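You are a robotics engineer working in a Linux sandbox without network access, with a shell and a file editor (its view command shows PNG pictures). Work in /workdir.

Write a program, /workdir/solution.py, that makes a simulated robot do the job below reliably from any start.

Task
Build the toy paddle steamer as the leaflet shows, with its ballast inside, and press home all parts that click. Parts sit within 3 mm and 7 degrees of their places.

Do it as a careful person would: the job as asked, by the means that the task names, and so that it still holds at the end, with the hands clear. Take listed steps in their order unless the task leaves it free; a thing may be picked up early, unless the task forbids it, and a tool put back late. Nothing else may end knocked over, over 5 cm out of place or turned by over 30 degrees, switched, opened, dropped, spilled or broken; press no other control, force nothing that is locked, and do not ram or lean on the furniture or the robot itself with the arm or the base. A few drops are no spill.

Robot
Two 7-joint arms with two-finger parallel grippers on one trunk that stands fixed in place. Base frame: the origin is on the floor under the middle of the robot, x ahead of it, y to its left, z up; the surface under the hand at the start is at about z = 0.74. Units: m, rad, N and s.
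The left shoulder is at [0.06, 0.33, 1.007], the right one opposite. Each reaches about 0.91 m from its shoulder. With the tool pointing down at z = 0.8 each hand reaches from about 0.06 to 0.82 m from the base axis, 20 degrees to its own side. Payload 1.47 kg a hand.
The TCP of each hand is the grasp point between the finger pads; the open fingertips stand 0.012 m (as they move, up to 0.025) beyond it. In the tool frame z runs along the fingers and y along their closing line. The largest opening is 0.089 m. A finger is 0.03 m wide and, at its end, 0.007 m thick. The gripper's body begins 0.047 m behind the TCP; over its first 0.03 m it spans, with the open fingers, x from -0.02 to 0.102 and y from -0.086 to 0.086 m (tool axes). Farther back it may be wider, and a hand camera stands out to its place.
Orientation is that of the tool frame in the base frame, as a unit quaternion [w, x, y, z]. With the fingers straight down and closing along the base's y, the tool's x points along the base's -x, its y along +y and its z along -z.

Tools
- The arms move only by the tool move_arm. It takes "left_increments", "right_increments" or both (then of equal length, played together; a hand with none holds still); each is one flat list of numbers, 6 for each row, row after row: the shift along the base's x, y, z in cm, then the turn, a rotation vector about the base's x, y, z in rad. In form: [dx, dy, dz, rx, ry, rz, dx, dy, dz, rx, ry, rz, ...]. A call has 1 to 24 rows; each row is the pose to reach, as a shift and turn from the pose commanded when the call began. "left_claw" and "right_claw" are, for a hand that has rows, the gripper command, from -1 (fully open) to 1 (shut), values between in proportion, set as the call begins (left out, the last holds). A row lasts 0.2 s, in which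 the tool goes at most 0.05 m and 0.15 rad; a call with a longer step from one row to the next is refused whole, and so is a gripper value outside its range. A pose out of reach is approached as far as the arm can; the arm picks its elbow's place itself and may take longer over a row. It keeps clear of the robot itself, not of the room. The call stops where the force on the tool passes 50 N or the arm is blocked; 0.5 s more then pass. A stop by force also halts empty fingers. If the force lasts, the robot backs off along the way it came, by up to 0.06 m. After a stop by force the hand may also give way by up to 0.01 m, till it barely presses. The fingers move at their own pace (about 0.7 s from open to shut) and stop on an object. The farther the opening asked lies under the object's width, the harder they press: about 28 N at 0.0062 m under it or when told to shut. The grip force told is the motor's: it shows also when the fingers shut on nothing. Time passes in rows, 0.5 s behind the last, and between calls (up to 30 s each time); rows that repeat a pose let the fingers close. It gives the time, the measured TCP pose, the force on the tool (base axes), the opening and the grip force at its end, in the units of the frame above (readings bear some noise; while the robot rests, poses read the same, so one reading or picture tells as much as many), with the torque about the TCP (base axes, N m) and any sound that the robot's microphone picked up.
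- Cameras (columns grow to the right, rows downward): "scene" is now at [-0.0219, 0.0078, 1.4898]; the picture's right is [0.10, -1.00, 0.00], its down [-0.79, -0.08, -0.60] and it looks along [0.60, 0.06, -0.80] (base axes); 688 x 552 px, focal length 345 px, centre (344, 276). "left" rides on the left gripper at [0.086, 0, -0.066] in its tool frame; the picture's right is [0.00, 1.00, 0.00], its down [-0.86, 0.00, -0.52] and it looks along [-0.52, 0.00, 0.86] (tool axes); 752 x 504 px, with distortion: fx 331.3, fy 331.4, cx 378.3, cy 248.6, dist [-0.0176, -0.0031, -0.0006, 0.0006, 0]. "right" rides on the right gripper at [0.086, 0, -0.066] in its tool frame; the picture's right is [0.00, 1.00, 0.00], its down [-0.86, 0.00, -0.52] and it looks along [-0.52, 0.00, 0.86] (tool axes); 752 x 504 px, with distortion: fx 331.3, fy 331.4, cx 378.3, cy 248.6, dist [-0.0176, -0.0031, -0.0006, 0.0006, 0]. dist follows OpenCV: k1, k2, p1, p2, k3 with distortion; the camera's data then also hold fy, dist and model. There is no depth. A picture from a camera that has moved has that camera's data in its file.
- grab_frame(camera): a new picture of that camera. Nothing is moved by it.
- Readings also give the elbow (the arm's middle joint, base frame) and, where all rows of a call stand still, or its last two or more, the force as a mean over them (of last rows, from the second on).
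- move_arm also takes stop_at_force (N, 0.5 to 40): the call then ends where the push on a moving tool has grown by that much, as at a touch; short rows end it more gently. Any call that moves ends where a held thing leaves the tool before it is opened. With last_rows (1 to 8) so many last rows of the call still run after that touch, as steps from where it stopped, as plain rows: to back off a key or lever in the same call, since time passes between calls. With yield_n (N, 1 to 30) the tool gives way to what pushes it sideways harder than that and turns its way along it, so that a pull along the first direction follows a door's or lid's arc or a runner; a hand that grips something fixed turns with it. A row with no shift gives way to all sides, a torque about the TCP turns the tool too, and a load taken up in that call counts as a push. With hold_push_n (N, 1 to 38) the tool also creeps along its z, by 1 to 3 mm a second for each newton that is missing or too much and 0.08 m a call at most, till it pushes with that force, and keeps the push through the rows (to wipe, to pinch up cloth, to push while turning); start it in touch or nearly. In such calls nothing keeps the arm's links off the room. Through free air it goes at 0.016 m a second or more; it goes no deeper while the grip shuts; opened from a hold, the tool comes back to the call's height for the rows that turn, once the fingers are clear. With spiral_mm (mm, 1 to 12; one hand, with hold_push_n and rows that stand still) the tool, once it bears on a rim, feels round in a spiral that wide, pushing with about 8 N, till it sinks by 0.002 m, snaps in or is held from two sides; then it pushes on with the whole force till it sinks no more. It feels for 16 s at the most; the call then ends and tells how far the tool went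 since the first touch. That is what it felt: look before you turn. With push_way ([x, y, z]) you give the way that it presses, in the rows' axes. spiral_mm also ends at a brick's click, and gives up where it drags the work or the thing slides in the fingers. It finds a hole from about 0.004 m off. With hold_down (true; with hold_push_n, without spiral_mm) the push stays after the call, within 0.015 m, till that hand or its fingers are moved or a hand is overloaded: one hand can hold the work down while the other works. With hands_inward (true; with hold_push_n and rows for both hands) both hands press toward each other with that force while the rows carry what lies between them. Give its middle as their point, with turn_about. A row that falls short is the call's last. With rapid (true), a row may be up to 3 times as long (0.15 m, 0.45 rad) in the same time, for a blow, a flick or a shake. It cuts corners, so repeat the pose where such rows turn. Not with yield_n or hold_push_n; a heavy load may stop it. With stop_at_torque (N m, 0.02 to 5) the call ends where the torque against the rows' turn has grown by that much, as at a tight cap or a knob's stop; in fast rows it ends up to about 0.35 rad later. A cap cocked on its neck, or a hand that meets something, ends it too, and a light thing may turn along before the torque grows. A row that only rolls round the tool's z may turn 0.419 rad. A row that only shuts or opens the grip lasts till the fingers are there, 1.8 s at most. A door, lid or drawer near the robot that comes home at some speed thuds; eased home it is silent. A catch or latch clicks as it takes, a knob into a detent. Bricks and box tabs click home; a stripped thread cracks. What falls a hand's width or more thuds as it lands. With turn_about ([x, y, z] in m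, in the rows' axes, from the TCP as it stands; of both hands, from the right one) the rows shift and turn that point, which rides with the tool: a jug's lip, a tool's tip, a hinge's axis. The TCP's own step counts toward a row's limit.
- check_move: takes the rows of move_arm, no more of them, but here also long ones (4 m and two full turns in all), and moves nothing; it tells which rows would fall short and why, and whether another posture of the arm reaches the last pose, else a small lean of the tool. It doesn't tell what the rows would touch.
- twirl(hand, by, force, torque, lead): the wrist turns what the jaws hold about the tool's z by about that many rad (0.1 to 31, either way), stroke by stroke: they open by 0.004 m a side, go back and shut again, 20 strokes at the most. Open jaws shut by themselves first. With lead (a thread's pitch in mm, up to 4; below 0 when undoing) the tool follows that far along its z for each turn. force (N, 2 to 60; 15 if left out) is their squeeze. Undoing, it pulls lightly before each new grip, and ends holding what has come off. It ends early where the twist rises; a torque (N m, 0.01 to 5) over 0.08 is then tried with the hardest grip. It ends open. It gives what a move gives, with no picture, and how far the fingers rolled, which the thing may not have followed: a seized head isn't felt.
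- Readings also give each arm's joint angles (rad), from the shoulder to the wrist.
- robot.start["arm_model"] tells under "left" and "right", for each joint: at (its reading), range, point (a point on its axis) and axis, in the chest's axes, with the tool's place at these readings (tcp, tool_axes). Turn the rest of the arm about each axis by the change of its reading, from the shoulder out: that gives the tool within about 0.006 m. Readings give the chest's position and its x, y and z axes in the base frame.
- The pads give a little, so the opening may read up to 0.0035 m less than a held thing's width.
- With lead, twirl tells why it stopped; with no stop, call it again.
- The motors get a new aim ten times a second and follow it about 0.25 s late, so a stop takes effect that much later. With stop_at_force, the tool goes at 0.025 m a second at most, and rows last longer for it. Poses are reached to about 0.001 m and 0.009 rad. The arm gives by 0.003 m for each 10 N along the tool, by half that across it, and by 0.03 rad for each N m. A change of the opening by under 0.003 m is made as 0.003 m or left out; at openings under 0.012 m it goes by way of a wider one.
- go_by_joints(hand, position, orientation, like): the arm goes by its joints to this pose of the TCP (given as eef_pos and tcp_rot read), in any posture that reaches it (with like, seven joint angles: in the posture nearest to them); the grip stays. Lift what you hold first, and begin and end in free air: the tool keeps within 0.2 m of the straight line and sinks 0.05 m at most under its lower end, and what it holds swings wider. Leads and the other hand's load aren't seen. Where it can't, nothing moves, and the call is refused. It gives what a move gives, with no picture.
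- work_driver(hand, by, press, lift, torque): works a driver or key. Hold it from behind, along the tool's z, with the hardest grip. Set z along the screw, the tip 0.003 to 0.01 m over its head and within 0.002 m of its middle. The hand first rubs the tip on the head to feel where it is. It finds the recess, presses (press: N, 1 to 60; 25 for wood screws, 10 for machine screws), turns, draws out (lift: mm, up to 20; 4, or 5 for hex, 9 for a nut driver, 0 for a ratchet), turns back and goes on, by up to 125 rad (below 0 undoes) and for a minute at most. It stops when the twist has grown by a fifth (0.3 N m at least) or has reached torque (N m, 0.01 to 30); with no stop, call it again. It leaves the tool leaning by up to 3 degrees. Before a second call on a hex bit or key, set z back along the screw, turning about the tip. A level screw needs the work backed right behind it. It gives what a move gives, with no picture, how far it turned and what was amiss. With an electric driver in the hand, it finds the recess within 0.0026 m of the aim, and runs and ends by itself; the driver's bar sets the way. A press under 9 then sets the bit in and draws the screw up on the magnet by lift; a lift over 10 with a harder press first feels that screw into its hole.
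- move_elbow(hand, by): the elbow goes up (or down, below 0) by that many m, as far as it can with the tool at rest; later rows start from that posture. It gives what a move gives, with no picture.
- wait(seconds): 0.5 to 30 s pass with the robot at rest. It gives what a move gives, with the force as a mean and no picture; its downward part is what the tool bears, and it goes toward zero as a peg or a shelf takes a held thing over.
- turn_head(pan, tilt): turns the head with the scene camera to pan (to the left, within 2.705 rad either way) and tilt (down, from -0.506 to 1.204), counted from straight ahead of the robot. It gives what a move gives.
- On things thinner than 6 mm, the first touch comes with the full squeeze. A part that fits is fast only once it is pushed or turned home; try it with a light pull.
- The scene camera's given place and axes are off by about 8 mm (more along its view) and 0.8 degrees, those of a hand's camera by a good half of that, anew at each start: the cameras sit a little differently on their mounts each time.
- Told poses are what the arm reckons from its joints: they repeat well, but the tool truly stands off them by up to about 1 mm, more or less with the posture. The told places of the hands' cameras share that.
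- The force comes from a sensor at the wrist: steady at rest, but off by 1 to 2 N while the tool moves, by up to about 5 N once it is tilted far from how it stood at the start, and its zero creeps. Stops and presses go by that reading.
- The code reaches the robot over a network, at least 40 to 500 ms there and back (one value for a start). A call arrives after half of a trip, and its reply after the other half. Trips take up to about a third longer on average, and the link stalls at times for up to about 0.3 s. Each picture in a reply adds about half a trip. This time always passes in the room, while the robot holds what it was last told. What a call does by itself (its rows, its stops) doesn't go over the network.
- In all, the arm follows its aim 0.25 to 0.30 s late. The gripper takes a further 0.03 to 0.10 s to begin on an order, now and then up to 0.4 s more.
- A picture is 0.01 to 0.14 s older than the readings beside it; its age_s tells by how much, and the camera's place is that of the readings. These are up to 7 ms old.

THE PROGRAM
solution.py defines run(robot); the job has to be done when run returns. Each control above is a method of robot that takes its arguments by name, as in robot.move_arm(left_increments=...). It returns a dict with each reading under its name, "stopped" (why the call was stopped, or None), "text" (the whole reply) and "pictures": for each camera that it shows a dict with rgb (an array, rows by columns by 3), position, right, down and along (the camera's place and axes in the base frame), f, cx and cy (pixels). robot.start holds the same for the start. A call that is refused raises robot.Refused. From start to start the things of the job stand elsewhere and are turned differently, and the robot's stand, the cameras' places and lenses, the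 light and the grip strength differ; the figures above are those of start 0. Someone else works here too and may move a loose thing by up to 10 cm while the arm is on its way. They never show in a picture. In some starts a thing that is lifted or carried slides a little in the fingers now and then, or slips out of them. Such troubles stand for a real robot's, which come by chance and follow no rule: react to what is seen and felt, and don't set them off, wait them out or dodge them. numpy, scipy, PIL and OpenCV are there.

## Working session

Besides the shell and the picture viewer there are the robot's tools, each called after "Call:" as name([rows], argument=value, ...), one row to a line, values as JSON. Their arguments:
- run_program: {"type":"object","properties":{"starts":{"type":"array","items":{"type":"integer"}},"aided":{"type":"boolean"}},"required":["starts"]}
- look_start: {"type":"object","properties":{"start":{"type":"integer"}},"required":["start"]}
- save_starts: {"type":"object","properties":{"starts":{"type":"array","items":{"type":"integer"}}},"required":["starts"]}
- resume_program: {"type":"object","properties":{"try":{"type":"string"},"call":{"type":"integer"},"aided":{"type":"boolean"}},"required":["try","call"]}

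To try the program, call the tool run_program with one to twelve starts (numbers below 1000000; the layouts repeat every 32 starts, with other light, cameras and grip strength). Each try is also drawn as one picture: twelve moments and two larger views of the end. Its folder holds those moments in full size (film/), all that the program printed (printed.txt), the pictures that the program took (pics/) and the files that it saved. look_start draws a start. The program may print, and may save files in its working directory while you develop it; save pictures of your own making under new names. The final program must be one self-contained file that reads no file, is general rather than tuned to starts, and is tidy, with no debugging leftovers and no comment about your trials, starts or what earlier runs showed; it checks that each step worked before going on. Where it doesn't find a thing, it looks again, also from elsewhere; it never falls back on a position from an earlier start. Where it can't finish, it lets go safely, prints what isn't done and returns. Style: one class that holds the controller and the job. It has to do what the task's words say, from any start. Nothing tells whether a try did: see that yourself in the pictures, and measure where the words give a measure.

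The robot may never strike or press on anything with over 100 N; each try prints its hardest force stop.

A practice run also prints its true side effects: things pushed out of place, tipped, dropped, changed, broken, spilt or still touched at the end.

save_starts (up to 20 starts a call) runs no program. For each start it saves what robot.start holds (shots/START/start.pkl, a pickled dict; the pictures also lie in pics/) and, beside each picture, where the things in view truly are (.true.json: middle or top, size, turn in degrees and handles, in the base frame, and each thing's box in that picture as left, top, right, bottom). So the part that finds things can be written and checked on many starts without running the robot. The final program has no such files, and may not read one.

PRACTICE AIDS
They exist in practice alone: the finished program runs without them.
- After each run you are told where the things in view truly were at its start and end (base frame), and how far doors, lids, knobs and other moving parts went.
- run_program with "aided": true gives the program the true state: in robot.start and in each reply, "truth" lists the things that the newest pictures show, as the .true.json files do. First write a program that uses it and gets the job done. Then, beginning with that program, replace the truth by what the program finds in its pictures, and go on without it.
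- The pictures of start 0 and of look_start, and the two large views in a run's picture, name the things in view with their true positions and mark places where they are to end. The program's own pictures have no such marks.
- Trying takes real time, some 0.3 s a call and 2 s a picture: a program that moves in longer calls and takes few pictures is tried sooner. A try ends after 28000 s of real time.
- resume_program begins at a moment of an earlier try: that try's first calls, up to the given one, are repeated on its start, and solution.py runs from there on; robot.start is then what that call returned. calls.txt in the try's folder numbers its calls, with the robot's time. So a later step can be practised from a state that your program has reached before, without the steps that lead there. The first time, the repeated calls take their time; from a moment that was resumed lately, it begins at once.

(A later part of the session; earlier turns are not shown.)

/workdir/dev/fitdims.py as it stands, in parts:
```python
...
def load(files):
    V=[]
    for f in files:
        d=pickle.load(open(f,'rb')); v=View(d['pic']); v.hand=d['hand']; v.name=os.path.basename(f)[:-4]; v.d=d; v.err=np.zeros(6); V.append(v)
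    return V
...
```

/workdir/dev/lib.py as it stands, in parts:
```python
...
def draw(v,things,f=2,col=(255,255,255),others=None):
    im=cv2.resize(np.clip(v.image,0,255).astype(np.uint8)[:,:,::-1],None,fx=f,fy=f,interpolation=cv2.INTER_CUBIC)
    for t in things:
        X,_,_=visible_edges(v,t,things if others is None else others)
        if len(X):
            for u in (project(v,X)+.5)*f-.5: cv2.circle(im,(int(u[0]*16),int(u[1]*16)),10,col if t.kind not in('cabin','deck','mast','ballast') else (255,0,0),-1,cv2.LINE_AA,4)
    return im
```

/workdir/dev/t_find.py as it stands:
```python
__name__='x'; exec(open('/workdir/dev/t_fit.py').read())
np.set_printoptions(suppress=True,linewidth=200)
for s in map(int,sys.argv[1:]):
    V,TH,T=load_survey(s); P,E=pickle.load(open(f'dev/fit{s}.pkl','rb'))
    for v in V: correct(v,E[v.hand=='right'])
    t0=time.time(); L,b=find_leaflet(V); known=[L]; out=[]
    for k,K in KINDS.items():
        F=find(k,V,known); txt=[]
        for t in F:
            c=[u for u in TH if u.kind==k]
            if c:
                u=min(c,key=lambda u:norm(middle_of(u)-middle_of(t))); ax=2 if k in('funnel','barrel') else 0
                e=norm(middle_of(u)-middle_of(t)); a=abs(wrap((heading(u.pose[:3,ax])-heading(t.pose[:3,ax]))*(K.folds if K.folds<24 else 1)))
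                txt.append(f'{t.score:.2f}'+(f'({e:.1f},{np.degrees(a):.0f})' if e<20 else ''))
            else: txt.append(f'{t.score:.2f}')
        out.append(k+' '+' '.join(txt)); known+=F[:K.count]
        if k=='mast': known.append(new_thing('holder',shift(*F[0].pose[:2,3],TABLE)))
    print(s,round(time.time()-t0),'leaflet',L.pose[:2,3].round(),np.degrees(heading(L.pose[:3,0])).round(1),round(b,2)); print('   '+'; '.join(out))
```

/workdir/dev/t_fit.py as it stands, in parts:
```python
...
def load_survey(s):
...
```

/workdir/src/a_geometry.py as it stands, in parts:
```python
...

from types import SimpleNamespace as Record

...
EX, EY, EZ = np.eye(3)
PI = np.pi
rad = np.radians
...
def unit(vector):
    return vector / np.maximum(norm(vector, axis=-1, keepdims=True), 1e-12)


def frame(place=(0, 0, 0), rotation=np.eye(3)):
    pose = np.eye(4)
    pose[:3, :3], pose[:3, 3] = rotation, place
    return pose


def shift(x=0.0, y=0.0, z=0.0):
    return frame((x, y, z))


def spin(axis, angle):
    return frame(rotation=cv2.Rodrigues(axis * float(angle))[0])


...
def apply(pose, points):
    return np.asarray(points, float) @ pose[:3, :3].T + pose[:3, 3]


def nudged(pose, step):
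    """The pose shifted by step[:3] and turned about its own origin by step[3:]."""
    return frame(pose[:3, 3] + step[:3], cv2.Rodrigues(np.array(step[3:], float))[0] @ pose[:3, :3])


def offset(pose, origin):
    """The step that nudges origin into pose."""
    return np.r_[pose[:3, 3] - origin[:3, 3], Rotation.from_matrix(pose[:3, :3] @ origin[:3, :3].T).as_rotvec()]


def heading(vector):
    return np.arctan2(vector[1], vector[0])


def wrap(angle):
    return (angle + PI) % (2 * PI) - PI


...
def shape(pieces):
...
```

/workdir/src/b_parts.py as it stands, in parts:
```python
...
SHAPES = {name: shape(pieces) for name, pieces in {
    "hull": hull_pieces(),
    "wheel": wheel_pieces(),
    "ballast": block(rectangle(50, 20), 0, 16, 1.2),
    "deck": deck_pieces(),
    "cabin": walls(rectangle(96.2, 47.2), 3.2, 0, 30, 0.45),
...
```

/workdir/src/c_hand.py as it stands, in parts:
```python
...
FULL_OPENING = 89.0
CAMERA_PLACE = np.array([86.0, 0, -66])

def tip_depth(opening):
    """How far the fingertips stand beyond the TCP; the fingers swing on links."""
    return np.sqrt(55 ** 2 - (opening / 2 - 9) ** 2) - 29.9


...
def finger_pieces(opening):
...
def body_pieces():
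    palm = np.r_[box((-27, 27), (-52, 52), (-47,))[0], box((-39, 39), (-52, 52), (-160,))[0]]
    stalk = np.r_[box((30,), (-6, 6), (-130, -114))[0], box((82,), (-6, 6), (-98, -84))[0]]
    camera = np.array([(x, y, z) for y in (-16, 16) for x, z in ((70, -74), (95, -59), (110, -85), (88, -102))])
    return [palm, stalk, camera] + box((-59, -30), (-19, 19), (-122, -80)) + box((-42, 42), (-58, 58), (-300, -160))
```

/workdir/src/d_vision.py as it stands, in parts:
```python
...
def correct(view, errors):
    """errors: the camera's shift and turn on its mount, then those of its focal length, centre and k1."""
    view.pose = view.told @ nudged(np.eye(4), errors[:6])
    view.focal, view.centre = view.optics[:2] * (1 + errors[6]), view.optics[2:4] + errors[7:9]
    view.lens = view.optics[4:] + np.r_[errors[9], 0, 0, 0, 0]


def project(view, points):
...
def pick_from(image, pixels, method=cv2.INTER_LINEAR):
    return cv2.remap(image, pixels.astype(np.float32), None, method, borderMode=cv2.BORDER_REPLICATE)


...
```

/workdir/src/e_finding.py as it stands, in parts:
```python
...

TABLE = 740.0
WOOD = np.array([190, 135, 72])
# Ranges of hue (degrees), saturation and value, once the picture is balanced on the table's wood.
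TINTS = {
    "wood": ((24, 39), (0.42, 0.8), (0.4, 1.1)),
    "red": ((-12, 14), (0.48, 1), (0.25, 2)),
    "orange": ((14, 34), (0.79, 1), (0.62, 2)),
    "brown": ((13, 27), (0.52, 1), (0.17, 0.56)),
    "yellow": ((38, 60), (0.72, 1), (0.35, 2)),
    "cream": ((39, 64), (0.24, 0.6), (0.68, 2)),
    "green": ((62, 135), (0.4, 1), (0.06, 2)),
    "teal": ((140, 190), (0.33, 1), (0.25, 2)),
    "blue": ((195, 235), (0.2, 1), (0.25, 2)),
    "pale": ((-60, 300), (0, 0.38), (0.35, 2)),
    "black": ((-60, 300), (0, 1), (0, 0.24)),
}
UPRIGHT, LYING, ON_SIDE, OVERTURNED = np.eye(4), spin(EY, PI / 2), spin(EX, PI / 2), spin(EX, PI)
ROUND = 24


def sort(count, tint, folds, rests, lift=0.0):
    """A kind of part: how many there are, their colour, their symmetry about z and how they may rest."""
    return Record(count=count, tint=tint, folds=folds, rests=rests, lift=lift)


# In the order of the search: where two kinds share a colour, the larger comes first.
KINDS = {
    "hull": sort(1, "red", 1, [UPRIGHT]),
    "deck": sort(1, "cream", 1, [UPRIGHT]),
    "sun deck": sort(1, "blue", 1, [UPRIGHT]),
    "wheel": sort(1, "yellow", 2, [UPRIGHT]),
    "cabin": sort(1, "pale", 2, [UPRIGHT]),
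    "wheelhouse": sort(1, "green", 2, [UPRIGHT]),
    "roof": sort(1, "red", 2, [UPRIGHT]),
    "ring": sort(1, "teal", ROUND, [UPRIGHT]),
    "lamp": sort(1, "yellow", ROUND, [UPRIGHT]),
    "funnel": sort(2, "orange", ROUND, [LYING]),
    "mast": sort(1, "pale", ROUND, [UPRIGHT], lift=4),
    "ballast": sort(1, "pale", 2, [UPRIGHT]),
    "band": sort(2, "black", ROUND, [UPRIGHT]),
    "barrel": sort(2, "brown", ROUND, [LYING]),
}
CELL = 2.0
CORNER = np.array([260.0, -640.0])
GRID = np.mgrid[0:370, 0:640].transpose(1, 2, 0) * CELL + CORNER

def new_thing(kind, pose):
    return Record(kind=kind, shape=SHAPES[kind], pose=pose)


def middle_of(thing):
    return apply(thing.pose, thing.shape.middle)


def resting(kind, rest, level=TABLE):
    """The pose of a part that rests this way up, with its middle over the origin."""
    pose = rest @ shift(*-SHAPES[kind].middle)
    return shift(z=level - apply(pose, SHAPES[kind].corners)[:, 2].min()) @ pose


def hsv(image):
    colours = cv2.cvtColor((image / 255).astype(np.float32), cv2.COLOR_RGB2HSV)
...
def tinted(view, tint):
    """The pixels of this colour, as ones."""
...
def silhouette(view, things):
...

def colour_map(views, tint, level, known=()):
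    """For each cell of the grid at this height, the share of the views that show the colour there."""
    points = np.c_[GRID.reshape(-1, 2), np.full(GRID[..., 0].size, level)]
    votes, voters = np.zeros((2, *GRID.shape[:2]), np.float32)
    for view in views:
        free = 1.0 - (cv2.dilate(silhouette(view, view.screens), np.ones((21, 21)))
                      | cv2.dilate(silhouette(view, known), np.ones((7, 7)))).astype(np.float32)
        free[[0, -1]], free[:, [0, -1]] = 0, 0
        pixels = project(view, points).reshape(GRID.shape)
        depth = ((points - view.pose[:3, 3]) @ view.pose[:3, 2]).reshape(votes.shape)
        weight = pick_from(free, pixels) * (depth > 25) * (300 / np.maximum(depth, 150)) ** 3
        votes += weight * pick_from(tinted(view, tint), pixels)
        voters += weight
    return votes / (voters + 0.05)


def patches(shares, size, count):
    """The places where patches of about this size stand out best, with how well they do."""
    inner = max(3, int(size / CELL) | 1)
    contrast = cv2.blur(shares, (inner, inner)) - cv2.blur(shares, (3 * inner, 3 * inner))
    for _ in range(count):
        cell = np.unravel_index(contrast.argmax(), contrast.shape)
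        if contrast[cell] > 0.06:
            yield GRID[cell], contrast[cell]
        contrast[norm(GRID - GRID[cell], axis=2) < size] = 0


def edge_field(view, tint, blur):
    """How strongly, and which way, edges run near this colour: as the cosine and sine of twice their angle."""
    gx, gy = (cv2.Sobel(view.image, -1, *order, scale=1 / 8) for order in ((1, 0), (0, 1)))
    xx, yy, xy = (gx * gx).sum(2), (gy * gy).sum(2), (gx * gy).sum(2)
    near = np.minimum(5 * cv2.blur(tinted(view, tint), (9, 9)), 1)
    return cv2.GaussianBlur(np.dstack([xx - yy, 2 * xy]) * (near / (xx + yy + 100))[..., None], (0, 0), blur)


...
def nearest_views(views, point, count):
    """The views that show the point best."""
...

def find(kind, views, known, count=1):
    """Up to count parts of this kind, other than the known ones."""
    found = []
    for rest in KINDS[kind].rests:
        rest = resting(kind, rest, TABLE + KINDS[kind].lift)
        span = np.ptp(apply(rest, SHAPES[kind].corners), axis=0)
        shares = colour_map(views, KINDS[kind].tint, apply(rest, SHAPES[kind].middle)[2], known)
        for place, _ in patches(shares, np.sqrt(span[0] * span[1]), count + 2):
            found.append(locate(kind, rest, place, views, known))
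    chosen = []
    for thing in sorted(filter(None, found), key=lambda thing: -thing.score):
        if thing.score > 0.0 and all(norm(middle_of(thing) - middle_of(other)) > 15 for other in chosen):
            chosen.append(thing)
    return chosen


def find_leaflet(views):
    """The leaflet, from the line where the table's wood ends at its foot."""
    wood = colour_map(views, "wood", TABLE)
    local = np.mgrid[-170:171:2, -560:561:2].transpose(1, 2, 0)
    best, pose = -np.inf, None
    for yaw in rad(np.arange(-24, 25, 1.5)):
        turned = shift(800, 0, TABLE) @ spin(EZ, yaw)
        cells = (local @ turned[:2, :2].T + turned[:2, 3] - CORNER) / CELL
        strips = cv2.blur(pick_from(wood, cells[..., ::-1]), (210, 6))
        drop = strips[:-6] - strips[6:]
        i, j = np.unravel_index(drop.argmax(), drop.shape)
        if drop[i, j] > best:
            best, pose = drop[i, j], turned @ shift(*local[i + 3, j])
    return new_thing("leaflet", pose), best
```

View /tmp/m.png

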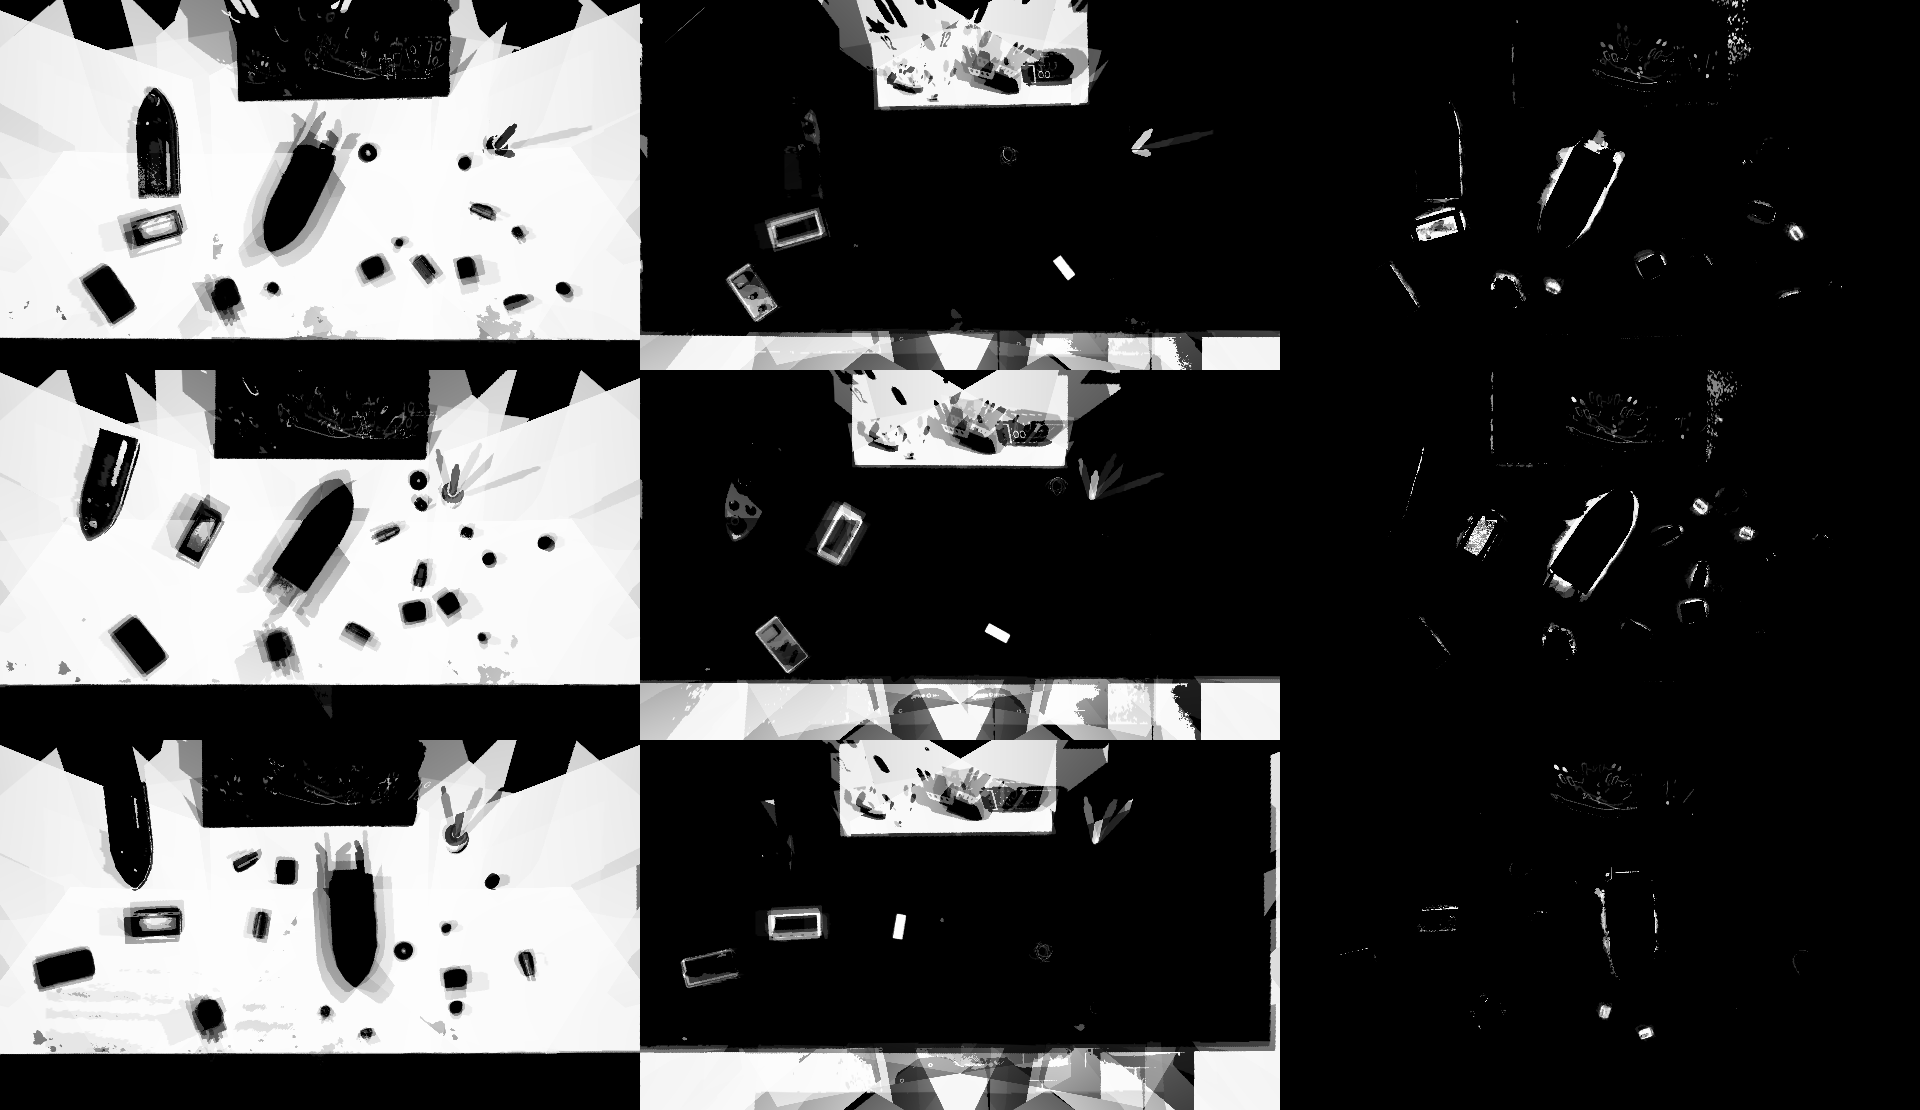

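```bash
cd /workdir && python - <<'EOF'
s=open('src/e_finding.py').read()
a=s.index('UPRIGHT, LYING'); b=s.index('CELL = 2.0')
s=s[:a]+s[b:]
s=s.replace('''def new_thing(kind, pose):
    return Record(kind=kind, shape=SHAPES[kind], pose=pose)


def middle_of(thing):
    return apply(thing.pose, thing.shape.middle)


def resting(kind, rest, level=TABLE):
    """The pose of a part that rests this way up, with its middle over the origin."""
    pose = rest @ shift(*-SHAPES[kind].middle)
    return shift(z=level - apply(pose, SHAPES[kind].corners)[:, 2].min()) @ pose


''','''def height_map(things):
    """The height of the highest thing over each square millimetre of the table."""
    heights = np.full((2 * GRID.shape[0], 2 * GRID.shape[1]), TABLE, np.float32)
    solids = [apply(thing.pose, corners) for thing in things for corners in thing.shape.solids]
    for corners in sorted(solids, key=lambda corners: corners[:, 2].max()):
        outline = cv2.convexHull((16 * (corners[:, :2] - CORNER)[:, ::-1]).astype(np.int32))
        cv2.fillConvexPoly(heights, outline, corners[:, 2].max(), shift=4)
    return heights


def disc(radius):
    return cv2.getStructuringElement(cv2.MORPH_ELLIPSE, (2 * radius + 1,) * 2)


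def room_left(table, things):
    """For each cell of the grid, how far it is from these things and from the table's edges."""
    free = table & (height_map(things)[::2, ::2] <= TABLE)
    return CELL * cv2.distanceTransform(np.pad(free, 1).astype(np.uint8), cv2.DIST_L2, 5)[1:-1, 1:-1]


''').replace('TABLE = 740.0\n','')
s=s.replace('def find(kind, views, known, count=1):\n    """Up to count parts of this kind, other than the known ones."""\n    found = []',
 'def find(kind, views, table, known, count=1):\n    """Up to count parts of this kind, other than the known ones."""\n    found, free = [], room_left(table, known) > 8')
s=s.replace('patches(shares, np.sqrt(span[0] * span[1]), count + 2)','patches(shares * free, np.sqrt(span[0] * span[1]), count + 2)')
s=s.replace('''def find_leaflet(views):
    """The leaflet, from the line where the table's wood ends at its foot."""
    wood = colour_map(views, "wood", TABLE)
''','''def find_table(views):
    """The cells of the grid that lie on the table, and the leaflet, at whose foot the wood ends."""
    wood = colour_map(views, "wood", TABLE)
    _, labels, sizes, _ = cv2.connectedComponentsWithStats(cv2.erode((wood > 0.6).astype(np.uint8), disc(2)))
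    outline = cv2.convexHull(np.argwhere(labels == 1 + sizes[1:, 4].argmax())[:, ::-1].astype(np.int32))
    table = cv2.fillConvexPoly(np.zeros(wood.shape, np.uint8), outline, 1) > 0
''').replace('return new_thing("leaflet", pose), best','return table, new_thing("leaflet", pose)')
open('src/e_finding.py','w').write(s)
s=open('src/b_parts.py').read()
s+='''
TABLE = 740.0
UPRIGHT, LYING, ON_SIDE, OVERTURNED = np.eye(4), spin(EY, PI / 2), spin(EX, PI / 2), spin(EX, PI)
ROUND = 24


def faces(axis, width, across, heights, floor=0.0):
    """Two opposite faces to grip: the closing axis, their distance, their extent, and the height
    that the fingers must stay over when the part is in its seat."""
    return Record(axis=axis, width=width, across=across, heights=heights, floor=floor)


def sort(count, tint, folds, rests, *grips, lift=0.0):
    """A kind of part: how many there are, their colour, symmetry about z, ways to rest and faces to grip."""
    return Record(count=count, tint=tint, folds=folds, rests=rests, grips=grips, lift=lift)


# In the order of the search: where two kinds share a colour, the larger comes first.
KINDS = {
    "hull": sort(1, "red", 1, [UPRIGHT], faces(EY, 80, (-36, 4), (12, 34))),
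    "deck": sort(1, "cream", 1, [UPRIGHT], faces(EY, 40, (-34, -2), (11, 21), 10)),
    "sun deck": sort(1, "blue", 1, [UPRIGHT], faces(EY, 54, (-16, 16), (9, 11))),
    "wheel": sort(1, "yellow", 2, [UPRIGHT], faces(EY, 54, (-12, 12), (14, 21), 10.3),
                  faces(EX, 27.6, (-16, 16), (20, 21), 4)),
    "cabin": sort(1, "pale", 2, [UPRIGHT], faces(EY, 47.2, (-16, 16), (12, 29))),
    "wheelhouse": sort(1, "green", 2, [UPRIGHT], faces(EY, 36, (-14, 14), (10, 25)), faces(EX, 30, (-16, 16), (10, 25))),
    "roof": sort(1, "red", 2, [UPRIGHT], faces(EY, 42, (-15, 15), (10, 12)), faces(EX, 36, (-16, 16), (10, 12))),
    "ring": sort(1, "teal", ROUND, [UPRIGHT], faces(EY, 33.2, (0, 0), (3, 5))),
    "lamp": sort(1, "yellow", ROUND, [UPRIGHT], faces(EY, 16, (0, 0), (2, 11), -5)),
    "funnel": sort(2, "orange", ROUND, [LYING], faces(EY, 21.1, (0, 0), (2, 25))),
    "mast": sort(1, "pale", ROUND, [UPRIGHT], faces(EY, 12.4, (0, 0), (40, 63), 16), lift=4),
    "ballast": sort(1, "pale", 2, [UPRIGHT], faces(EY, 20, (-16, 16), (8, 15), 7), faces(EX, 50, (-9, 9), (8, 15), 7)),
    "band": sort(2, "black", ROUND, [UPRIGHT], faces(EY, 23.6, (0, 0), (2, 13), -5)),
    "barrel": sort(2, "brown", ROUND, [LYING], faces(EY, 18, (0, 0), (2, 20))),
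}


def new_thing(kind, pose):
    return Record(kind=kind, shape=SHAPES[kind], pose=pose)


def middle_of(thing):
    return apply(thing.pose, thing.shape.middle)


def resting(kind, rest, level=TABLE):
    """The pose of a part that rests this way up, with its middle over the origin."""
    pose = rest @ shift(*-SHAPES[kind].middle)
    return shift(z=level - apply(pose, SHAPES[kind].corners)[:, 2].min()) @ pose
'''
open('src/b_parts.py','w').write(s)
s=open('src/a_geometry.py').read()
s=s.replace('from types import','from functools import cache\nfrom types import')
open('src/a_geometry.py','w').write(s)
EOF
cat > src/f_arm.py <<'EOF'


# ---------------------------------------------------------------- the arms

SIDES = {"left": 1, "right": -1}
UPPER_ARM, FOREARM, LONGEST_SPAN = 297.7, 351.2, 642.0


def shoulder(hand):
    return np.array([60, 330 * SIDES[hand], 1007.0])


def angle_about(axis, start, end):
    return np.arctan2(np.linalg.det([axis, start, end]), start @ end)


def corner_angle(side, other, opposite):
    return np.arccos(np.clip((side ** 2 + other ** 2 - opposite ** 2) / (2 * side * other), -1, 1))


def posture(hand, pose):
    """How the arm reaches the pose with its elbow straight above the line from shoulder to wrist."""
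    along = pose[:3, 2]
    flange = forearm = pose[:3, 3] - 247 * along - shoulder(hand)
    for _ in range(5):
        crank = unit(forearm - along * (forearm @ along))
        wrist = flange - 76 * crank
        span, outward_way = norm(wrist), unit(wrist * (1, 1, 0))
        rise = np.arcsin(wrist[2] / span)
        slope = rise - corner_angle(FOREARM, span, UPPER_ARM) - 0.2225
        forearm = outward_way * np.cos(slope) + EZ * np.sin(slope)
    lean, mirror = PI / 2 - rise - corner_angle(UPPER_ARM, span, FOREARM) - 0.1773, -SIDES[hand]
    joints = [mirror * heading(wrist), lean, 0, PI / 2 - slope - lean,
              mirror * angle_about(forearm, np.cross(EZ, outward_way), np.cross(along, crank) * -1),
              np.arccos(forearm @ along), mirror * angle_about(along, crank, pose[:3, 0])]
    return Record(joints=np.array(joints), span=span, wrist=wrist + shoulder(hand), forearm=forearm)


def strain(arm):
    """How awkward a posture is; infinite where it is out of reach or too near a joint's limit."""
    roll, bend, twist = abs(arm.joints[4:])
    if not 230 < arm.span < LONGEST_SPAN or twist > 2.7 or roll > 2.4 or bend < 0.3:
        return np.inf
    return max(0, arm.span - 600) / 40 + 1.5 * max(0, twist - 1.4) ** 2 + 0.1 * twist + 4 * max(0, 0.6 - bend)


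def tool_pose(place, bearing, lean=0.0, roll=0.0):
    """Fingers down and camera toward the bearing; then leaned that way, and rolled about the fingers."""
    return shift(*place) @ spin(EZ, bearing) @ spin(EY, -lean) @ spin(EZ, roll) @ OVERTURNED


def viewing_pose(hand, point, distance, lean, roll):
    """The tool's pose for its camera to look at the point, leaning away from the shoulder."""
    pose = tool_pose((0, 0, 0), heading(point - shoulder(hand)), lean, roll)
    return shift(*(point - apply(pose, CAMERA_PLACE + distance * CAMERA_WAY))) @ pose


def route(hand, start, end):
    """Poses from start to end, turning the way round that the last joint's range allows."""
    swing = np.cross(start[:3, 2], end[:3, 2])
    swing = unit(swing) * np.arctan2(norm(swing), start[:3, 2] @ end[:3, 2])
    twist = angle_about(end[:3, 2], nudged(start, np.r_[0, 0, 0, swing])[:3, 0], end[:3, 0])
    wanted = SIDES[hand] * (posture(hand, start).joints[6] - posture(hand, end).joints[6])
    twist = wanted + wrap(twist - wanted)
    step = np.r_[end[:3, 3] - start[:3, 3], swing]
    count = int(max(norm(step[:3]) / 20, np.hypot(norm(swing), twist) / 0.065)) + 1
    return [nudged(start, step * share) @ spin(EZ, twist * share) for share in np.arange(count + 1) / count]


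# ---------------------------------------------------------------- keeping clear of things

def surface(solids, spacing):
    """Points all over the solids' faces."""
    points = []
    for corners in solids:
        for a, b, c in corners[ConvexHull(corners).simplices]:
            count = int(max(norm(b - a), norm(c - a), norm(c - b)) / spacing) + 1
            u, v = np.array(np.triu_indices(count + 1))[..., None] / count
            points.append(a + u * (b - a) + (1 - v) * (c - a))
    points = np.vstack(points)
    return points[np.unique((2 * points / spacing).round(), axis=0, return_index=True)[1]]


@cache
def finger_points(opening, deeper=0.0):
    return surface(finger_pieces(opening), 4) + deeper * EZ


BODY_POINTS = surface(body_pieces(), 16)
BALL = unit(np.random.default_rng(0).normal(size=(300, 3)))


def terrain(things):
    """The things' heights, each widened a little, some more and generously."""
    heights = height_map(things)
    return Record(fine=cv2.dilate(heights, disc(1)), middling=cv2.dilate(heights, disc(5)),
                  coarse=cv2.dilate(heights, disc(9)))


def headroom(heights, points):
    cells = np.clip((points[:, :2] - CORNER + 0.5).astype(int), 0, np.array(heights.shape) - 1)
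    return (points[:, 2] - heights[cells[:, 0], cells[:, 1]]).min()


def awkwardness(hand, pose, width, gap, ground):
    """The cost of coming straight down to this pose with the fingers a gap wider than width on each side."""
    arm = posture(hand, pose)
    cost = strain(arm)
    if cost < np.inf:
        opening = round(width + 2 * gap)
        fingers = apply(pose, finger_points(opening, round(tip_depth(width) - tip_depth(opening), 1)))
        links = np.vstack([arm.wrist - back * arm.forearm + 62 * BALL for back in (0, 80, 160)])
        room = headroom(ground.coarse, np.r_[apply(pose, BODY_POINTS), links])
        if headroom(ground.fine, fingers) < 0.4 or room < 4 or posture(hand, shift(z=60) @ pose).span > 645:
            return np.inf
        cost += 0.6 * (headroom(ground.middling, fingers) < 0.4) + max(0, 20 - room) / 20
    return cost + 0.6 * (1 + pose[2, 2])


# ---------------------------------------------------------------- grips

TIP_CLEARANCE = 1.2


def grips(kind, floors, seated):
    """The ways to hold a part, each with the tool's pose in the part's frame. floors: the upward
    directions, in that frame, of the tables that the fingers must keep off."""
    ways = []
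    for pair in KINDS[kind].grips:
        if any(abs(up @ pair.axis) > 0.2 for up in floors):
            continue
        sideways = abs(np.cross(pair.axis, EZ))
        face = np.array([sideways * a + EZ * z for a in np.arange(pair.across[0], pair.across[1] + 0.1, 2)
                         for z in np.arange(pair.heights[0], pair.heights[1] + 0.1)])
        limits = [(up, (SHAPES[kind].corners @ up).min()) for up in floors] + [(EZ, pair.floor)] * seated
        for angle in rad(np.arange(-180, 180, 10)):
            tool = spin(pair.axis, angle) @ frame(rotation=np.c_[np.cross(pair.axis, -EZ), pair.axis, -EZ])
            across, along = tool[:3, 0], tool[:3, 2]
            if any(along @ up > -0.1 for up, _ in limits):
                continue
            aside, depth = np.mgrid[-20:20.1:1, -6:16.1:0.25].reshape(2, -1, 1)
            tips = face.mean(0) + aside * across + depth * along
            inside = np.minimum(15.5 - abs(face @ across - (tips @ across)[:, None]), (tips @ along)[:, None] - face @ along)
            hold = np.clip(inside / 4 - 0.2, 0, 1).mean(1) + 0.02 * np.minimum(inside, 8).mean(1) - 0.003 * abs(aside[:, 0])
            for up, level in limits:
                hold[tips @ up - 15.5 * abs(across @ up) < level + TIP_CLEARANCE] = 0
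            if hold.max() > 0.25:
                tool = shift(*(tips[hold.argmax()] - along * tip_depth(pair.width))) @ tool
                ways += [Record(tool=tool @ spin(EZ, turn), width=pair.width, cost=4 * (1.15 - hold.max()))
                         for turn in (0, PI)]
    return sorted(ways, key=lambda way: way.cost)


def likenesses(kind, pose):
    """The poses that look the same as this one and have the same side up."""
    folds = KINDS[kind].folds if abs(pose[2, 2]) > 0.9 else 1
    return [pose @ spin(EZ, 2 * PI * k / folds) for k in range(folds)]


def carries(part, goals, seated, others, hands=SIDES):
    """The ways to take the part to one of the goals in one grip, the easiest first."""
    before, after, ways = terrain([part, *others]), terrain(others), []
    floors = [part.pose[2, :3]] + [goals[0][2, :3]] * (not seated)
    for grip in grips(part.kind, floors, seated):
        if len(ways) > 8 and grip.cost > ways[8].cost:
            break
        gap = min(7, (FULL_OPENING - grip.width) / 2)
        for hand in hands:
            starts = [(awkwardness(hand, pose @ grip.tool, grip.width, gap, before), pose)
                      for pose in likenesses(part.kind, part.pose)]
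            taking, start = min(starts, key=lambda entry: entry[0])
            for goal in goals if taking < np.inf else []:
                cost = grip.cost + taking + awkwardness(hand, goal @ grip.tool, grip.width, 2, after)
                if cost < np.inf:
                    ways.append(Record(hand=hand, grip=grip, gap=gap, start=start, goal=goal, cost=cost))
        ways.sort(key=lambda way: way.cost)
    return ways
EOF
python - <<'EOF'
s=open('/workdir/src/c_hand.py').read()
s=s.replace("CAMERA_PLACE = np.array([86.0, 0, -66])","CAMERA_PLACE, CAMERA_WAY = np.array([86.0, 0, -66]), np.array([-0.5175, 0, 0.8556])")
open('/workdir/src/c_hand.py','w').write(s)
s=open('/workdir/dev/t_find.py').read()
s=s.replace("L,b=find_leaflet(V)","b=0; TB,L=find_table(V)").replace("find(k,V,known)","find(k,V,TB,known,K.count)")
open('/workdir/dev/t_find.py','w').write(s)
EOF
cat > dev/t_ik.py <<'EOF'
exec(open('/workdir/dev/lib.py').read())
np.set_printoptions(suppress=True,linewidth=200,precision=3)
AM=pickle.load(open('shots/0/start.pkl','rb'))['arm_model']
def fk(h,q):
    m=AM[h]; T=np.eye(4)
    for a,p,ax,qq in zip(m['at'],m['point'],m['axis'],q):
        p=1000*np.array(p); T=T@shift(*p)@spin(unit(np.array(ax)),qq-a)@shift(*-p)
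    return shift(z=1007)@T@frame(1000*np.array(m['tcp']),np.array(m['tool_axes']).T)
for h,sd in SIDES.items():
    for P in (tool_pose((500,sd*200,800),0),tool_pose((700,sd*100,800),.3,.3,1),tool_pose((600,0,800),1.2,1.4),tool_pose((600,0,800),-1.2,1.4),tool_pose((400,sd*450,760),0,0,-2)):
        a=posture(h,P); print(h,a.joints,round(a.span),offset(fk(h,a.joints),P),round(strain(a),2))
print(len(BODY_POINTS),len(finger_points(30)))
for k in KINDS:
    t0=time.time(); G=grips(k,[KINDS[k].rests[0][2,:3]],True)
    print(k,round(time.time()-t0,2),' '.join(f'{np.degrees(np.arccos(-g.tool[2,2])):.0f}:{g.cost:.1f}' for g in G[::2]))
EOF
export OMP_NUM_THREADS=1 OPENBLAS_NUM_THREADS=1; (python dev/t_find.py 1 3 5 8 9 12 14 15 > /tmp/a.txt 2>&1 & python dev/t_ik.py; wait); cat /tmp/a.txt | grep -o -E "leaflet.*|(cabin|mast|barrel|deck|roof) [^;]*" | tr '\n' ';' | sed 's/leaflet/\nleaflet/g'
```

```text
left [0.287 0.236 0.    2.281 0.    0.624 0.287] 385 [-0.083 -0.023  0.253 -0.     0.     0.   ] 0.03
left [ 0.386  0.755  0.     1.518 -0.311  0.657  1.913] 551 [-0.179 -0.037  0.217 -0.     0.    -0.   ] 0.59
left [ 0.929  1.583  0.     0.4   -1.16   1.994  2.121] 670 [-12.519  16.343   3.948   0.      0.     -0.   ] inf
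left [ 0.281  0.729  0.     1.981  2.113  1.155 -2.769] 458 [-0.415  0.242 -0.069 -0.     0.001 -0.   ] inf
left [-0.339  0.099  0.     2.648 -0.     0.395 -2.339] 285 [-0.106 -0.01   0.275 -0.     0.     0.   ] 2.38
right [ 0.287  0.236  0.     2.281 -0.     0.624  0.287] 385 [-0.044 -0.074  0.182 -0.     0.     0.   ] 0.03
right [ 0.347  0.719  0.     1.61  -0.028  0.513 -0.93 ] 535 [-0.139 -0.012  0.168 -0.     0.     0.   ] 0.44
right [ 0.281  0.729  0.     1.981  2.113  1.155 -2.769] 458 [-0.376 -0.205 -0.04   0.     0.001  0.   ] inf
right [ 0.929  1.583  0.     0.4   -1.16   1.994  2.121] 670 [-12.501 -16.294   4.045  -0.      0.      0.   ] inf
right [-0.339  0.099  0.     2.648 -0.     0.395  1.661] 285 [-0.171 -0.028  0.193  0.     0.     0.   ] 1.09
1275 3670
hull 0.22 80:1.0 80:1.0 70:1.1 70:1.1 60:1.3 60:1.3 50:1.5 50:1.5 40:1.6 40:1.6 30:1.7 30:1.7 20:1.8 20:1.8 10:1.9 10:1.9 0:1.9
deck 0.05 0:2.3 10:3.2 10:3.2 80:3.2 80:3.2
sun deck 0.02 0:1.2 80:1.2 80:1.2 10:1.3 10:1.3 20:2.5 20:2.5 70:2.6 70:2.6 30:3.2 30:3.2 60:3.3 60:3.3 40:3.5 40:3.5 50:3.5 50:3.5
wheel 0.04 80:0.5 80:0.5 70:0.5 70:0.5 0:0.8 20:1.0 20:1.0 30:1.1 30:1.1 10:1.1 10:1.1 60:1.2 60:1.2 0:1.2 40:1.6 40:1.6 50:1.6 50:1.6 10:2.1 10:2.1 80:2.3 80:2.3 20:3.3 20:3.3 70:3.4 70:3.4
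cabin 0.09 80:0.5 80:0.5 70:0.5 70:0.5 60:0.8 60:0.8 50:1.0 50:1.0 20:1.0 20:1.0 30:1.1 30:1.1 40:1.1 40:1.1 10:1.1 10:1.1 0:1.2
wheelhouse 0.15 80:0.3 80:0.3 70:0.5 70:0.5 80:0.5 80:0.5 10:0.7 10:0.7 0:0.7 70:0.8 70:0.8 20:0.8 20:0.8 60:1.0 60:1.0 30:1.0 30:1.0 10:1.1 10:1.1 60:1.2 60:1.2 0:1.2 40:1.2 40:1.2 50:1.2 50:1.2 20:1.2 20:1.2 30:1.4 30:1.4 50:1.5 50:1.5 40:1.5 40:1.5
roof 0.03 80:0.8 80:0.8 80:0.9 80:0.9 0:1.0 10:1.0 10:1.0 0:1.2 10:1.2 10:1.2 20:1.9 20:1.9 70:2.0 70:2.0 20:2.1 20:2.1 70:2.2 70:2.2 30:2.8 30:2.8 60:2.8 60:2.8 30:2.9 30:2.9 60:3.0 60:3.0 40:3.1 40:3.1 50:3.1 50:3.1 40:3.2 40:3.2 50:3.2 50:3.2
ring 0.01 0:2.4 10:3.3 10:3.3 20:3.4 20:3.4
lamp 0.01 0:1.2 80:1.7 80:1.7 10:1.8 10:1.8 20:1.9 20:1.9 40:2.1 40:2.1 30:2.1 30:2.1 50:2.1 50:2.1 60:2.1 60:2.1 70:2.2 70:2.2
funnel 0.01 80:0.8 10:1.4 20:2.4 70:2.7 30:3.0 60:3.5 40:3.5 50:3.6
mast 0.01 40:-0.0 40:-0.0 30:-0.0 30:-0.0 50:-0.0 50:-0.0 20:-0.0 20:-0.0 10:-0.0 10:-0.0 60:-0.0 60:-0.0 0:-0.0 70:0.0 70:0.0 80:0.1 80:0.1
ballast 0.05 0:2.1 0:2.7 10:3.4 10:3.4 80:3.5 80:3.5
band 0.01 0:1.0 80:1.5 80:1.5 10:1.5 10:1.5 20:1.7 20:1.7 50:1.7 50:1.7 60:1.8 60:1.8 30:1.8 30:1.8 40:1.8 40:1.8 70:1.8 70:1.8
barrel 0.01 10:1.9 80:1.9 20:3.0

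leaflet [813.  38.] 1.5 0;deck 0.91(0.6,0) 0.34;deck 0.78(1.6,0) 0.30;cabin 0.96(0.9,0) 0.49(18.5,0) 0.05;roof 0.82(0.5,0);mast 0.09;barrel 0.77(0.5,0) 0.77(0.5,1) 0.41 0.19;
leaflet [801. -48.] 1.5 0;deck 0.83(1.9,0) 0.49;deck 0.75(1.4,0);cabin 0.94(1.1,0) 0.07 0.05;roof 0.84(2.1,1);mast 0.29 0.17;barrel 0.87(1.1,0) 0.37 0.33 0.17;
leaflet [822.   0.] 0.0 0;deck 0.77(0.5,0) 0.13;deck 0.70(1.2,1);cabin 0.95(0.5,0) 0.08;roof 0.77(0.9,1);mast 0.07;barrel 0.82(1.1,1) 0.78(0.8,0) 0.30 0.16;
leaflet [826.  24.] 0.0 0;deck 0.51 0.10;deck 0.78(1.1,0) 0.32;cabin 0.94(1.1,0) 0.12 0.09;roof 0.75(5.7,178);mast 0.75(3.9,73) 0.06 0.03;barrel 0.90(1.9,2) 0.89(1.7,0) 0.08 0.05;
leaflet [826. -26.] 0.0 0;deck 0.86(2.1,0) 0.16;deck 0.76(1.3,0) 0.34;cabin 0.94(1.7,1) 0.08;roof 0.91(0.5,0);mast 0.25 0.08 0.05;barrel 0.86(0.7,1) 0.77(1.3,1) 0.25 0.24;
leaflet [918. -28.] 9.0 0;deck 0.73(1.3,0) 0.26;deck 0.77(1.4,0);cabin 0.92(1.0,0) 0.05 0.05;roof 0.80(1.3,1);mast 0.74(2.8,94) 0.06;barrel 0.84(0.6,0) 0.74(0.6,0) 0.06 0.02;
leaflet [856.  61.] 10.5 0;deck 0.68(1.8,0) 0.20;deck 0.80(1.5,0) 0.38;cabin 0.28 0.13 0.04;roof 0.88(0.8,1);mast 0.16 0.05;barrel 0.86(1.2,179) 0.81(1.0,180) 0.27 0.03;
leaflet [785. -81.] -10.5 0;deck 0.93(0.2,0) 0.21;deck 0.77(0.4,0) 0.34;cabin 0.53(4.2,1) 0.05;roof 0.83(0.2,1);mast 0.07;barrel 0.86(0.7,1) 0.80(1.0,180) 0.15;
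```

```bash
cd /workdir && python - <<'EOF'
s=open('src/e_finding.py').read()
a=s.index('def patches'); b=s.index('def edge_field')
s=s[:a]+'''def patches(shares, length, width, count):
    """The middles of the patches of about this size that stand out best."""
    inner = max(3, int(np.sqrt(length * width) / CELL) | 1)
    contrast = cv2.blur(shares, (inner, inner)) - cv2.blur(shares, (3 * inner, 3 * inner))
    for _ in range(count):
        if contrast.max() > 0.04:
            peak = place = GRID.reshape(-1, 2)[contrast.argmax()]
            for _ in range(4):
                near = norm(GRID - place, axis=2) < 0.62 * max(length, width)
                place = np.average(GRID[near], 0, shares[near] + 1e-6)
            contrast[near | (norm(GRID - peak, axis=2) < inner * CELL)] = 0
            yield place


'''+s[b:]
s=s.replace('''        shares = colour_map(views, KINDS[kind].tint, apply(rest, SHAPES[kind].middle)[2], known)
        for place, _ in patches(shares * free, np.sqrt(span[0] * span[1]), count + 2):
''','''        shares = colour_map(views, KINDS[kind].tint, TABLE + span[2] * np.array([0.35, 0.6, 0.85]), known)
        for place in patches(shares * free, *span[:2], count + 3):
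''')
a=s.index('def colour_map'); b=s.index('def patches')
s=s[:a]+'''def colour_map(views, tint, levels, known=()):
    """For each cell of the grid, the share of the views that show the colour at these heights over it."""
    votes, voters = np.zeros((2, *GRID.shape[:2]), np.float32)
    for view in views:
        free = 1.0 - (cv2.dilate(silhouette(view, view.screens), disc(10))
                      | cv2.dilate(silhouette(view, known), disc(3))).astype(np.float32)
        free[[0, -1]], free[:, [0, -1]] = 0, 0
        for level in levels:
            points = np.insert(GRID[2::5, 2::5], 2, level, axis=2)
            pixels = project(view, points.reshape(-1, 3)).reshape(*points.shape[:2], 2)
            pixels, depth = (cv2.resize(coarse, votes.shape[::-1])
                             for coarse in (pixels, (points - view.pose[:3, 3]) @ view.pose[:3, 2]))
            weight = pick_from(free, pixels) * (depth > 40) * (300 / np.maximum(depth, 150)) ** 2
            votes += weight * pick_from(tinted(view, tint), pixels)
            voters += weight
    return votes / (voters + 0.05)


'''+s[b:]
s=s.replace('colour_map(views, "wood", TABLE)','colour_map(views, "wood", [TABLE])')
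open('src/e_finding.py','w').write(s)
s=open('src/f_arm.py').read()
s=s.replace("230 < arm.span","190 < arm.span").replace("bend < 0.3:","bend < 0.2:").replace("4 * max(0, 0.6 - bend)","3 * max(0, 0.45 - bend)")
open('src/f_arm.py','w').write(s)
EOF
export OMP_NUM_THREADS=1 OPENBLAS_NUM_THREADS=1; (python dev/t_find.py 1 2 3 5 7 > /tmp/a.txt 2>&1 & python dev/t_find.py 8 9 12 14 15 > /tmp/b.txt 2>&1; wait); cat /tmp/a.txt /tmp/b.txt
```

```text
1 11 leaflet [813.  38.] 1.5 0
   hull 0.89(1.0,0); deck 0.91(0.6,0); sun deck 0.78(1.6,0); wheel 0.81(0.5,1) 0.03; cabin 0.96(0.9,0) 0.14 0.13 0.05; wheelhouse 0.84(1.3,1); roof 0.82(0.5,0); ring 0.78(0.6,85); lamp 0.89; funnel 0.90(0.6,0) 0.86(0.5,0); mast 0.81(0.7,58) 0.30 0.04 0.03; ballast 0.79(0.7,0) 0.06 0.01 0.01; band 0.82(0.6,174) 0.76(0.7,19) 0.34 0.21 0.17; barrel 0.77(0.5,1) 0.77(0.5,0) 0.44 0.18
2 10 leaflet [848.  31.] 3.0 0
   hull 0.88(0.8,0) 0.27; deck 0.76(0.6,0); sun deck 0.67(1.0,0); wheel 0.69(0.6,1) 0.04; cabin 0.89(0.8,1) 0.07 0.07 0.05; wheelhouse 0.86(1.4,0); roof 0.79(1.1,0); ring 0.72(1.2,88); lamp 0.74; funnel 0.83(0.9,0) 0.72(0.7,0); mast 0.81(1.3,125) 0.18 0.06 0.03; ballast 0.78(1.1,0) 0.56 0.53 0.16; band 0.81(0.3,124) 0.77(1.3,173) 0.32 0.20 0.15; barrel 0.92(1.3,180) 0.83(0.9,1) 0.31 0.30 0.04
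3 10 leaflet [801. -48.] 1.5 0
   hull 0.84(1.6,0); deck 0.87(1.3,0); sun deck 0.76(1.4,0); wheel 0.82(1.7,1) 0.04; cabin 0.94(1.1,0) 0.07 0.05; wheelhouse 0.88(1.6,0); roof 0.84(2.1,1); ring 0.70(2.3,175); lamp 0.93; funnel 0.88(1.8,0) 0.83(2.2,0); mast 0.78(1.8,102) 0.31 0.30 0.11; ballast 0.79(1.9,1); band 0.89(2.1,47) 0.88(2.3,128) 0.29 0.24 0.18; barrel 0.86(1.1,0) 0.37 0.33 0.26 0.18
5 11 leaflet [822.  -2.] 0.0 0
   hull 0.87(0.8,0) 0.04; deck 0.77(0.5,0); sun deck 0.70(1.2,1); wheel 0.80(1.1,0) 0.02; cabin 0.95(0.5,0) 0.06 0.04; wheelhouse 0.80(1.0,1); roof 0.77(0.9,1); ring 0.83(2.0,7); lamp 0.98; funnel 0.90(1.0,0) 0.88(1.5,0); mast 0.79(1.3,101) 0.07 0.07; ballast 0.82(1.3,0); band 0.88(1.5,46) 0.82(0.9,136) 0.20 0.20 0.17; barrel 0.82(1.1,1) 0.78(0.8,0) 0.30 0.21 0.16
7 11 leaflet [896. 147.] 3.0 0
   hull 0.87(0.7,0) 0.03; deck 0.88(1.4,0); sun deck 0.77(0.7,0); wheel 0.83(0.5,0) 0.02; cabin 0.96(0.7,0) 0.05 0.03; wheelhouse 0.82(1.0,1); roof 0.82(1.4,0); ring 0.76(1.8,88); lamp 0.93; funnel 0.78(0.9,0) 0.74(1.4,1); mast 0.73(1.1,102) 0.10 0.07; ballast 0.81(1.2,1) 0.07; band 0.76(1.3,120) 0.74(1.6,130) 0.25 0.08; barrel 0.95(1.1,180) 0.80(1.4,179) 0.25 0.24 0.19
8 10 leaflet [826.  24.] 0.0 0
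   hull 0.86(1.8,0); deck 0.80(1.3,0); sun deck 0.78(1.1,0); wheel 0.70(1.4,0) 0.03; cabin 0.94(1.1,0) 0.16 0.12 0.12; wheelhouse 0.86(2.4,1); roof 0.68(1.2,1); ring 0.90(1.9,95); lamp 0.95; funnel 0.79(2.3,0) 0.59(2.4,0); mast 0.75(3.9,73) 0.11 0.04; ballast 0.64(1.5,1) 0.23 0.21 0.20; band 0.83(2.1,96) 0.75(3.5,20) 0.30 0.23 0.05; barrel 0.89(1.9,2) 0.89(1.7,0) 0.07 0.06 0.04
9 10 leaflet [826. -26.] 0.0 0
   hull 0.89(1.0,1); deck 0.86(2.1,0); sun deck 0.77(1.3,0); wheel 0.76(1.2,0) 0.04; cabin 0.94(1.7,0) 0.08 0.07; wheelhouse 0.83(1.0,1); roof 0.91(0.5,0); ring 0.65(0.8,15); lamp 0.91; funnel 0.84(0.3,0) 0.79(1.4,0); mast 0.82(1.0,94) 0.24 0.04; ballast 0.72(1.8,0) 0.26 0.14; band 0.84(1.1,178) 0.78(0.7,169) 0.31 0.23 0.16; barrel 0.85(0.7,1) 0.77(1.2,179) 0.34 0.24 0.23
12 11 leaflet [920. -28.] 9.0 0
   hull 0.78(0.5,0); deck 0.73(1.3,0); sun deck 0.78(1.4,0); wheel 0.76(1.2,0) 0.03; cabin 0.92(1.0,0) 0.05 0.05; wheelhouse 0.84(0.8,1); roof 0.80(1.3,1); ring 0.73(1.1,76); lamp 0.86; funnel 0.87(0.9,0) 0.81(1.2,0); mast 0.74(2.8,94) 0.07; ballast 0.71(0.1,0); band 0.82(0.7,27) 0.80(0.4,141) 0.28 0.17 0.08; barrel 0.84(0.6,0) 0.73(0.6,0) 0.18 0.08 0.04
14 11 leaflet [858.  62.] 10.5 0
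   hull 0.90(1.1,0); deck 0.68(1.8,0); sun deck 0.80(1.5,0); wheel 0.75(1.6,0) 0.03; cabin 0.79 0.65(1.0,0) 0.31 0.05; wheelhouse 0.74(1.1,0); roof 0.88(0.8,1); ring 0.63(1.3,167); lamp 0.79; funnel 0.71(1.4,0) 0.60(2.3,0); mast 0.75(0.8,67) 0.17 0.04 0.02; ballast 0.74(1.0,1) 0.28 0.23 0.02; band 0.77(1.5,170) 0.74(1.0,166) 0.27 0.27 0.22; barrel 0.86(1.2,179) 0.81(1.0,180) 0.46 0.26 0.08
15 11 leaflet [785. -81.] -10.5 0
   hull 0.88(0.6,0); deck 0.86(0.3,0) 0.04; sun deck 0.77(0.4,0); wheel 0.76(0.7,0) 0.04; cabin 0.83(0.7,1) 0.14 0.03; wheelhouse 0.83(0.2,1); roof 0.83(0.2,1); ring 0.74(0.8,172); lamp 0.94; funnel 0.86(0.5,0) 0.85(0.8,0); mast 0.81(0.5,73) 0.08 0.05 0.04; ballast 0.77(0.8,1) 0.43; band 0.86(0.8,59) 0.84(0.8,159) 0.19 0.11; barrel 0.86(0.7,1) 0.82(1.0,180) 0.38 0.14
```

```bash
cd /workdir && cat > dev/t_dbg.py <<'EOF'
__name__='x'; exec(open('/workdir/dev/t_fit.py').read())
np.set_printoptions(suppress=True,linewidth=200)
ims=[]
for s,kind in ((14,'cabin'),(3,'barrel')):
    V,TH,T=load_survey(s); P,E=pickle.load(open(f'dev/fit{s}.pkl','rb'))
    for v in V: correct(v,E[v.hand=='right'])
    print(s,len(TH),[middle_of(t).round() for t in TH if t.kind==kind])
    TB,L=find_table(V); known=[L]+[t for t in TH if t.kind!=kind]
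    F=find(kind,V,TB,known,KINDS[kind].count); print([(middle_of(t).round(),round(t.score,2)) for t in F])
    for t in [t for t in TH if t.kind==kind][:2]:
        for v in nearest_views(V,middle_of(t),3):
            u=(project(v,middle_of(t)[None])[0]*2).astype(int); im=np.pad(draw(v,F),((200,200),(200,200),(0,0)))
            ims.append(im[u[1]:u[1]+400,u[0]:u[0]+400])
while len(ims)%3: ims.append(ims[0]*0)
cv2.imwrite('/tmp/m.png',np.vstack([np.hstack(ims[i:i+3]) for i in range(0,len(ims),3)]))
EOF
python dev/t_dbg.py
```

```text
14 16 [array([518., 571., 755.])]
[(array([ 917., -390.,  755.]), np.float32(0.79)), (array([517., 572., 755.]), np.float64(0.65)), (array([ 944., -542.,  755.]), np.float32(0.31))]
3 16 [array([422.,  94., 749.]), array([ 534., -394.,  749.])]
[(array([423.,  93., 748.]), np.float32(0.86)), (array([704.,  20., 749.]), np.float32(0.31)), (array([542., 291., 752.]), np.float32(0.29)), (array([530., 349., 749.]), np.float32(0.26)), (array([677.,  72., 750.]), np.float32(0.07))]
```

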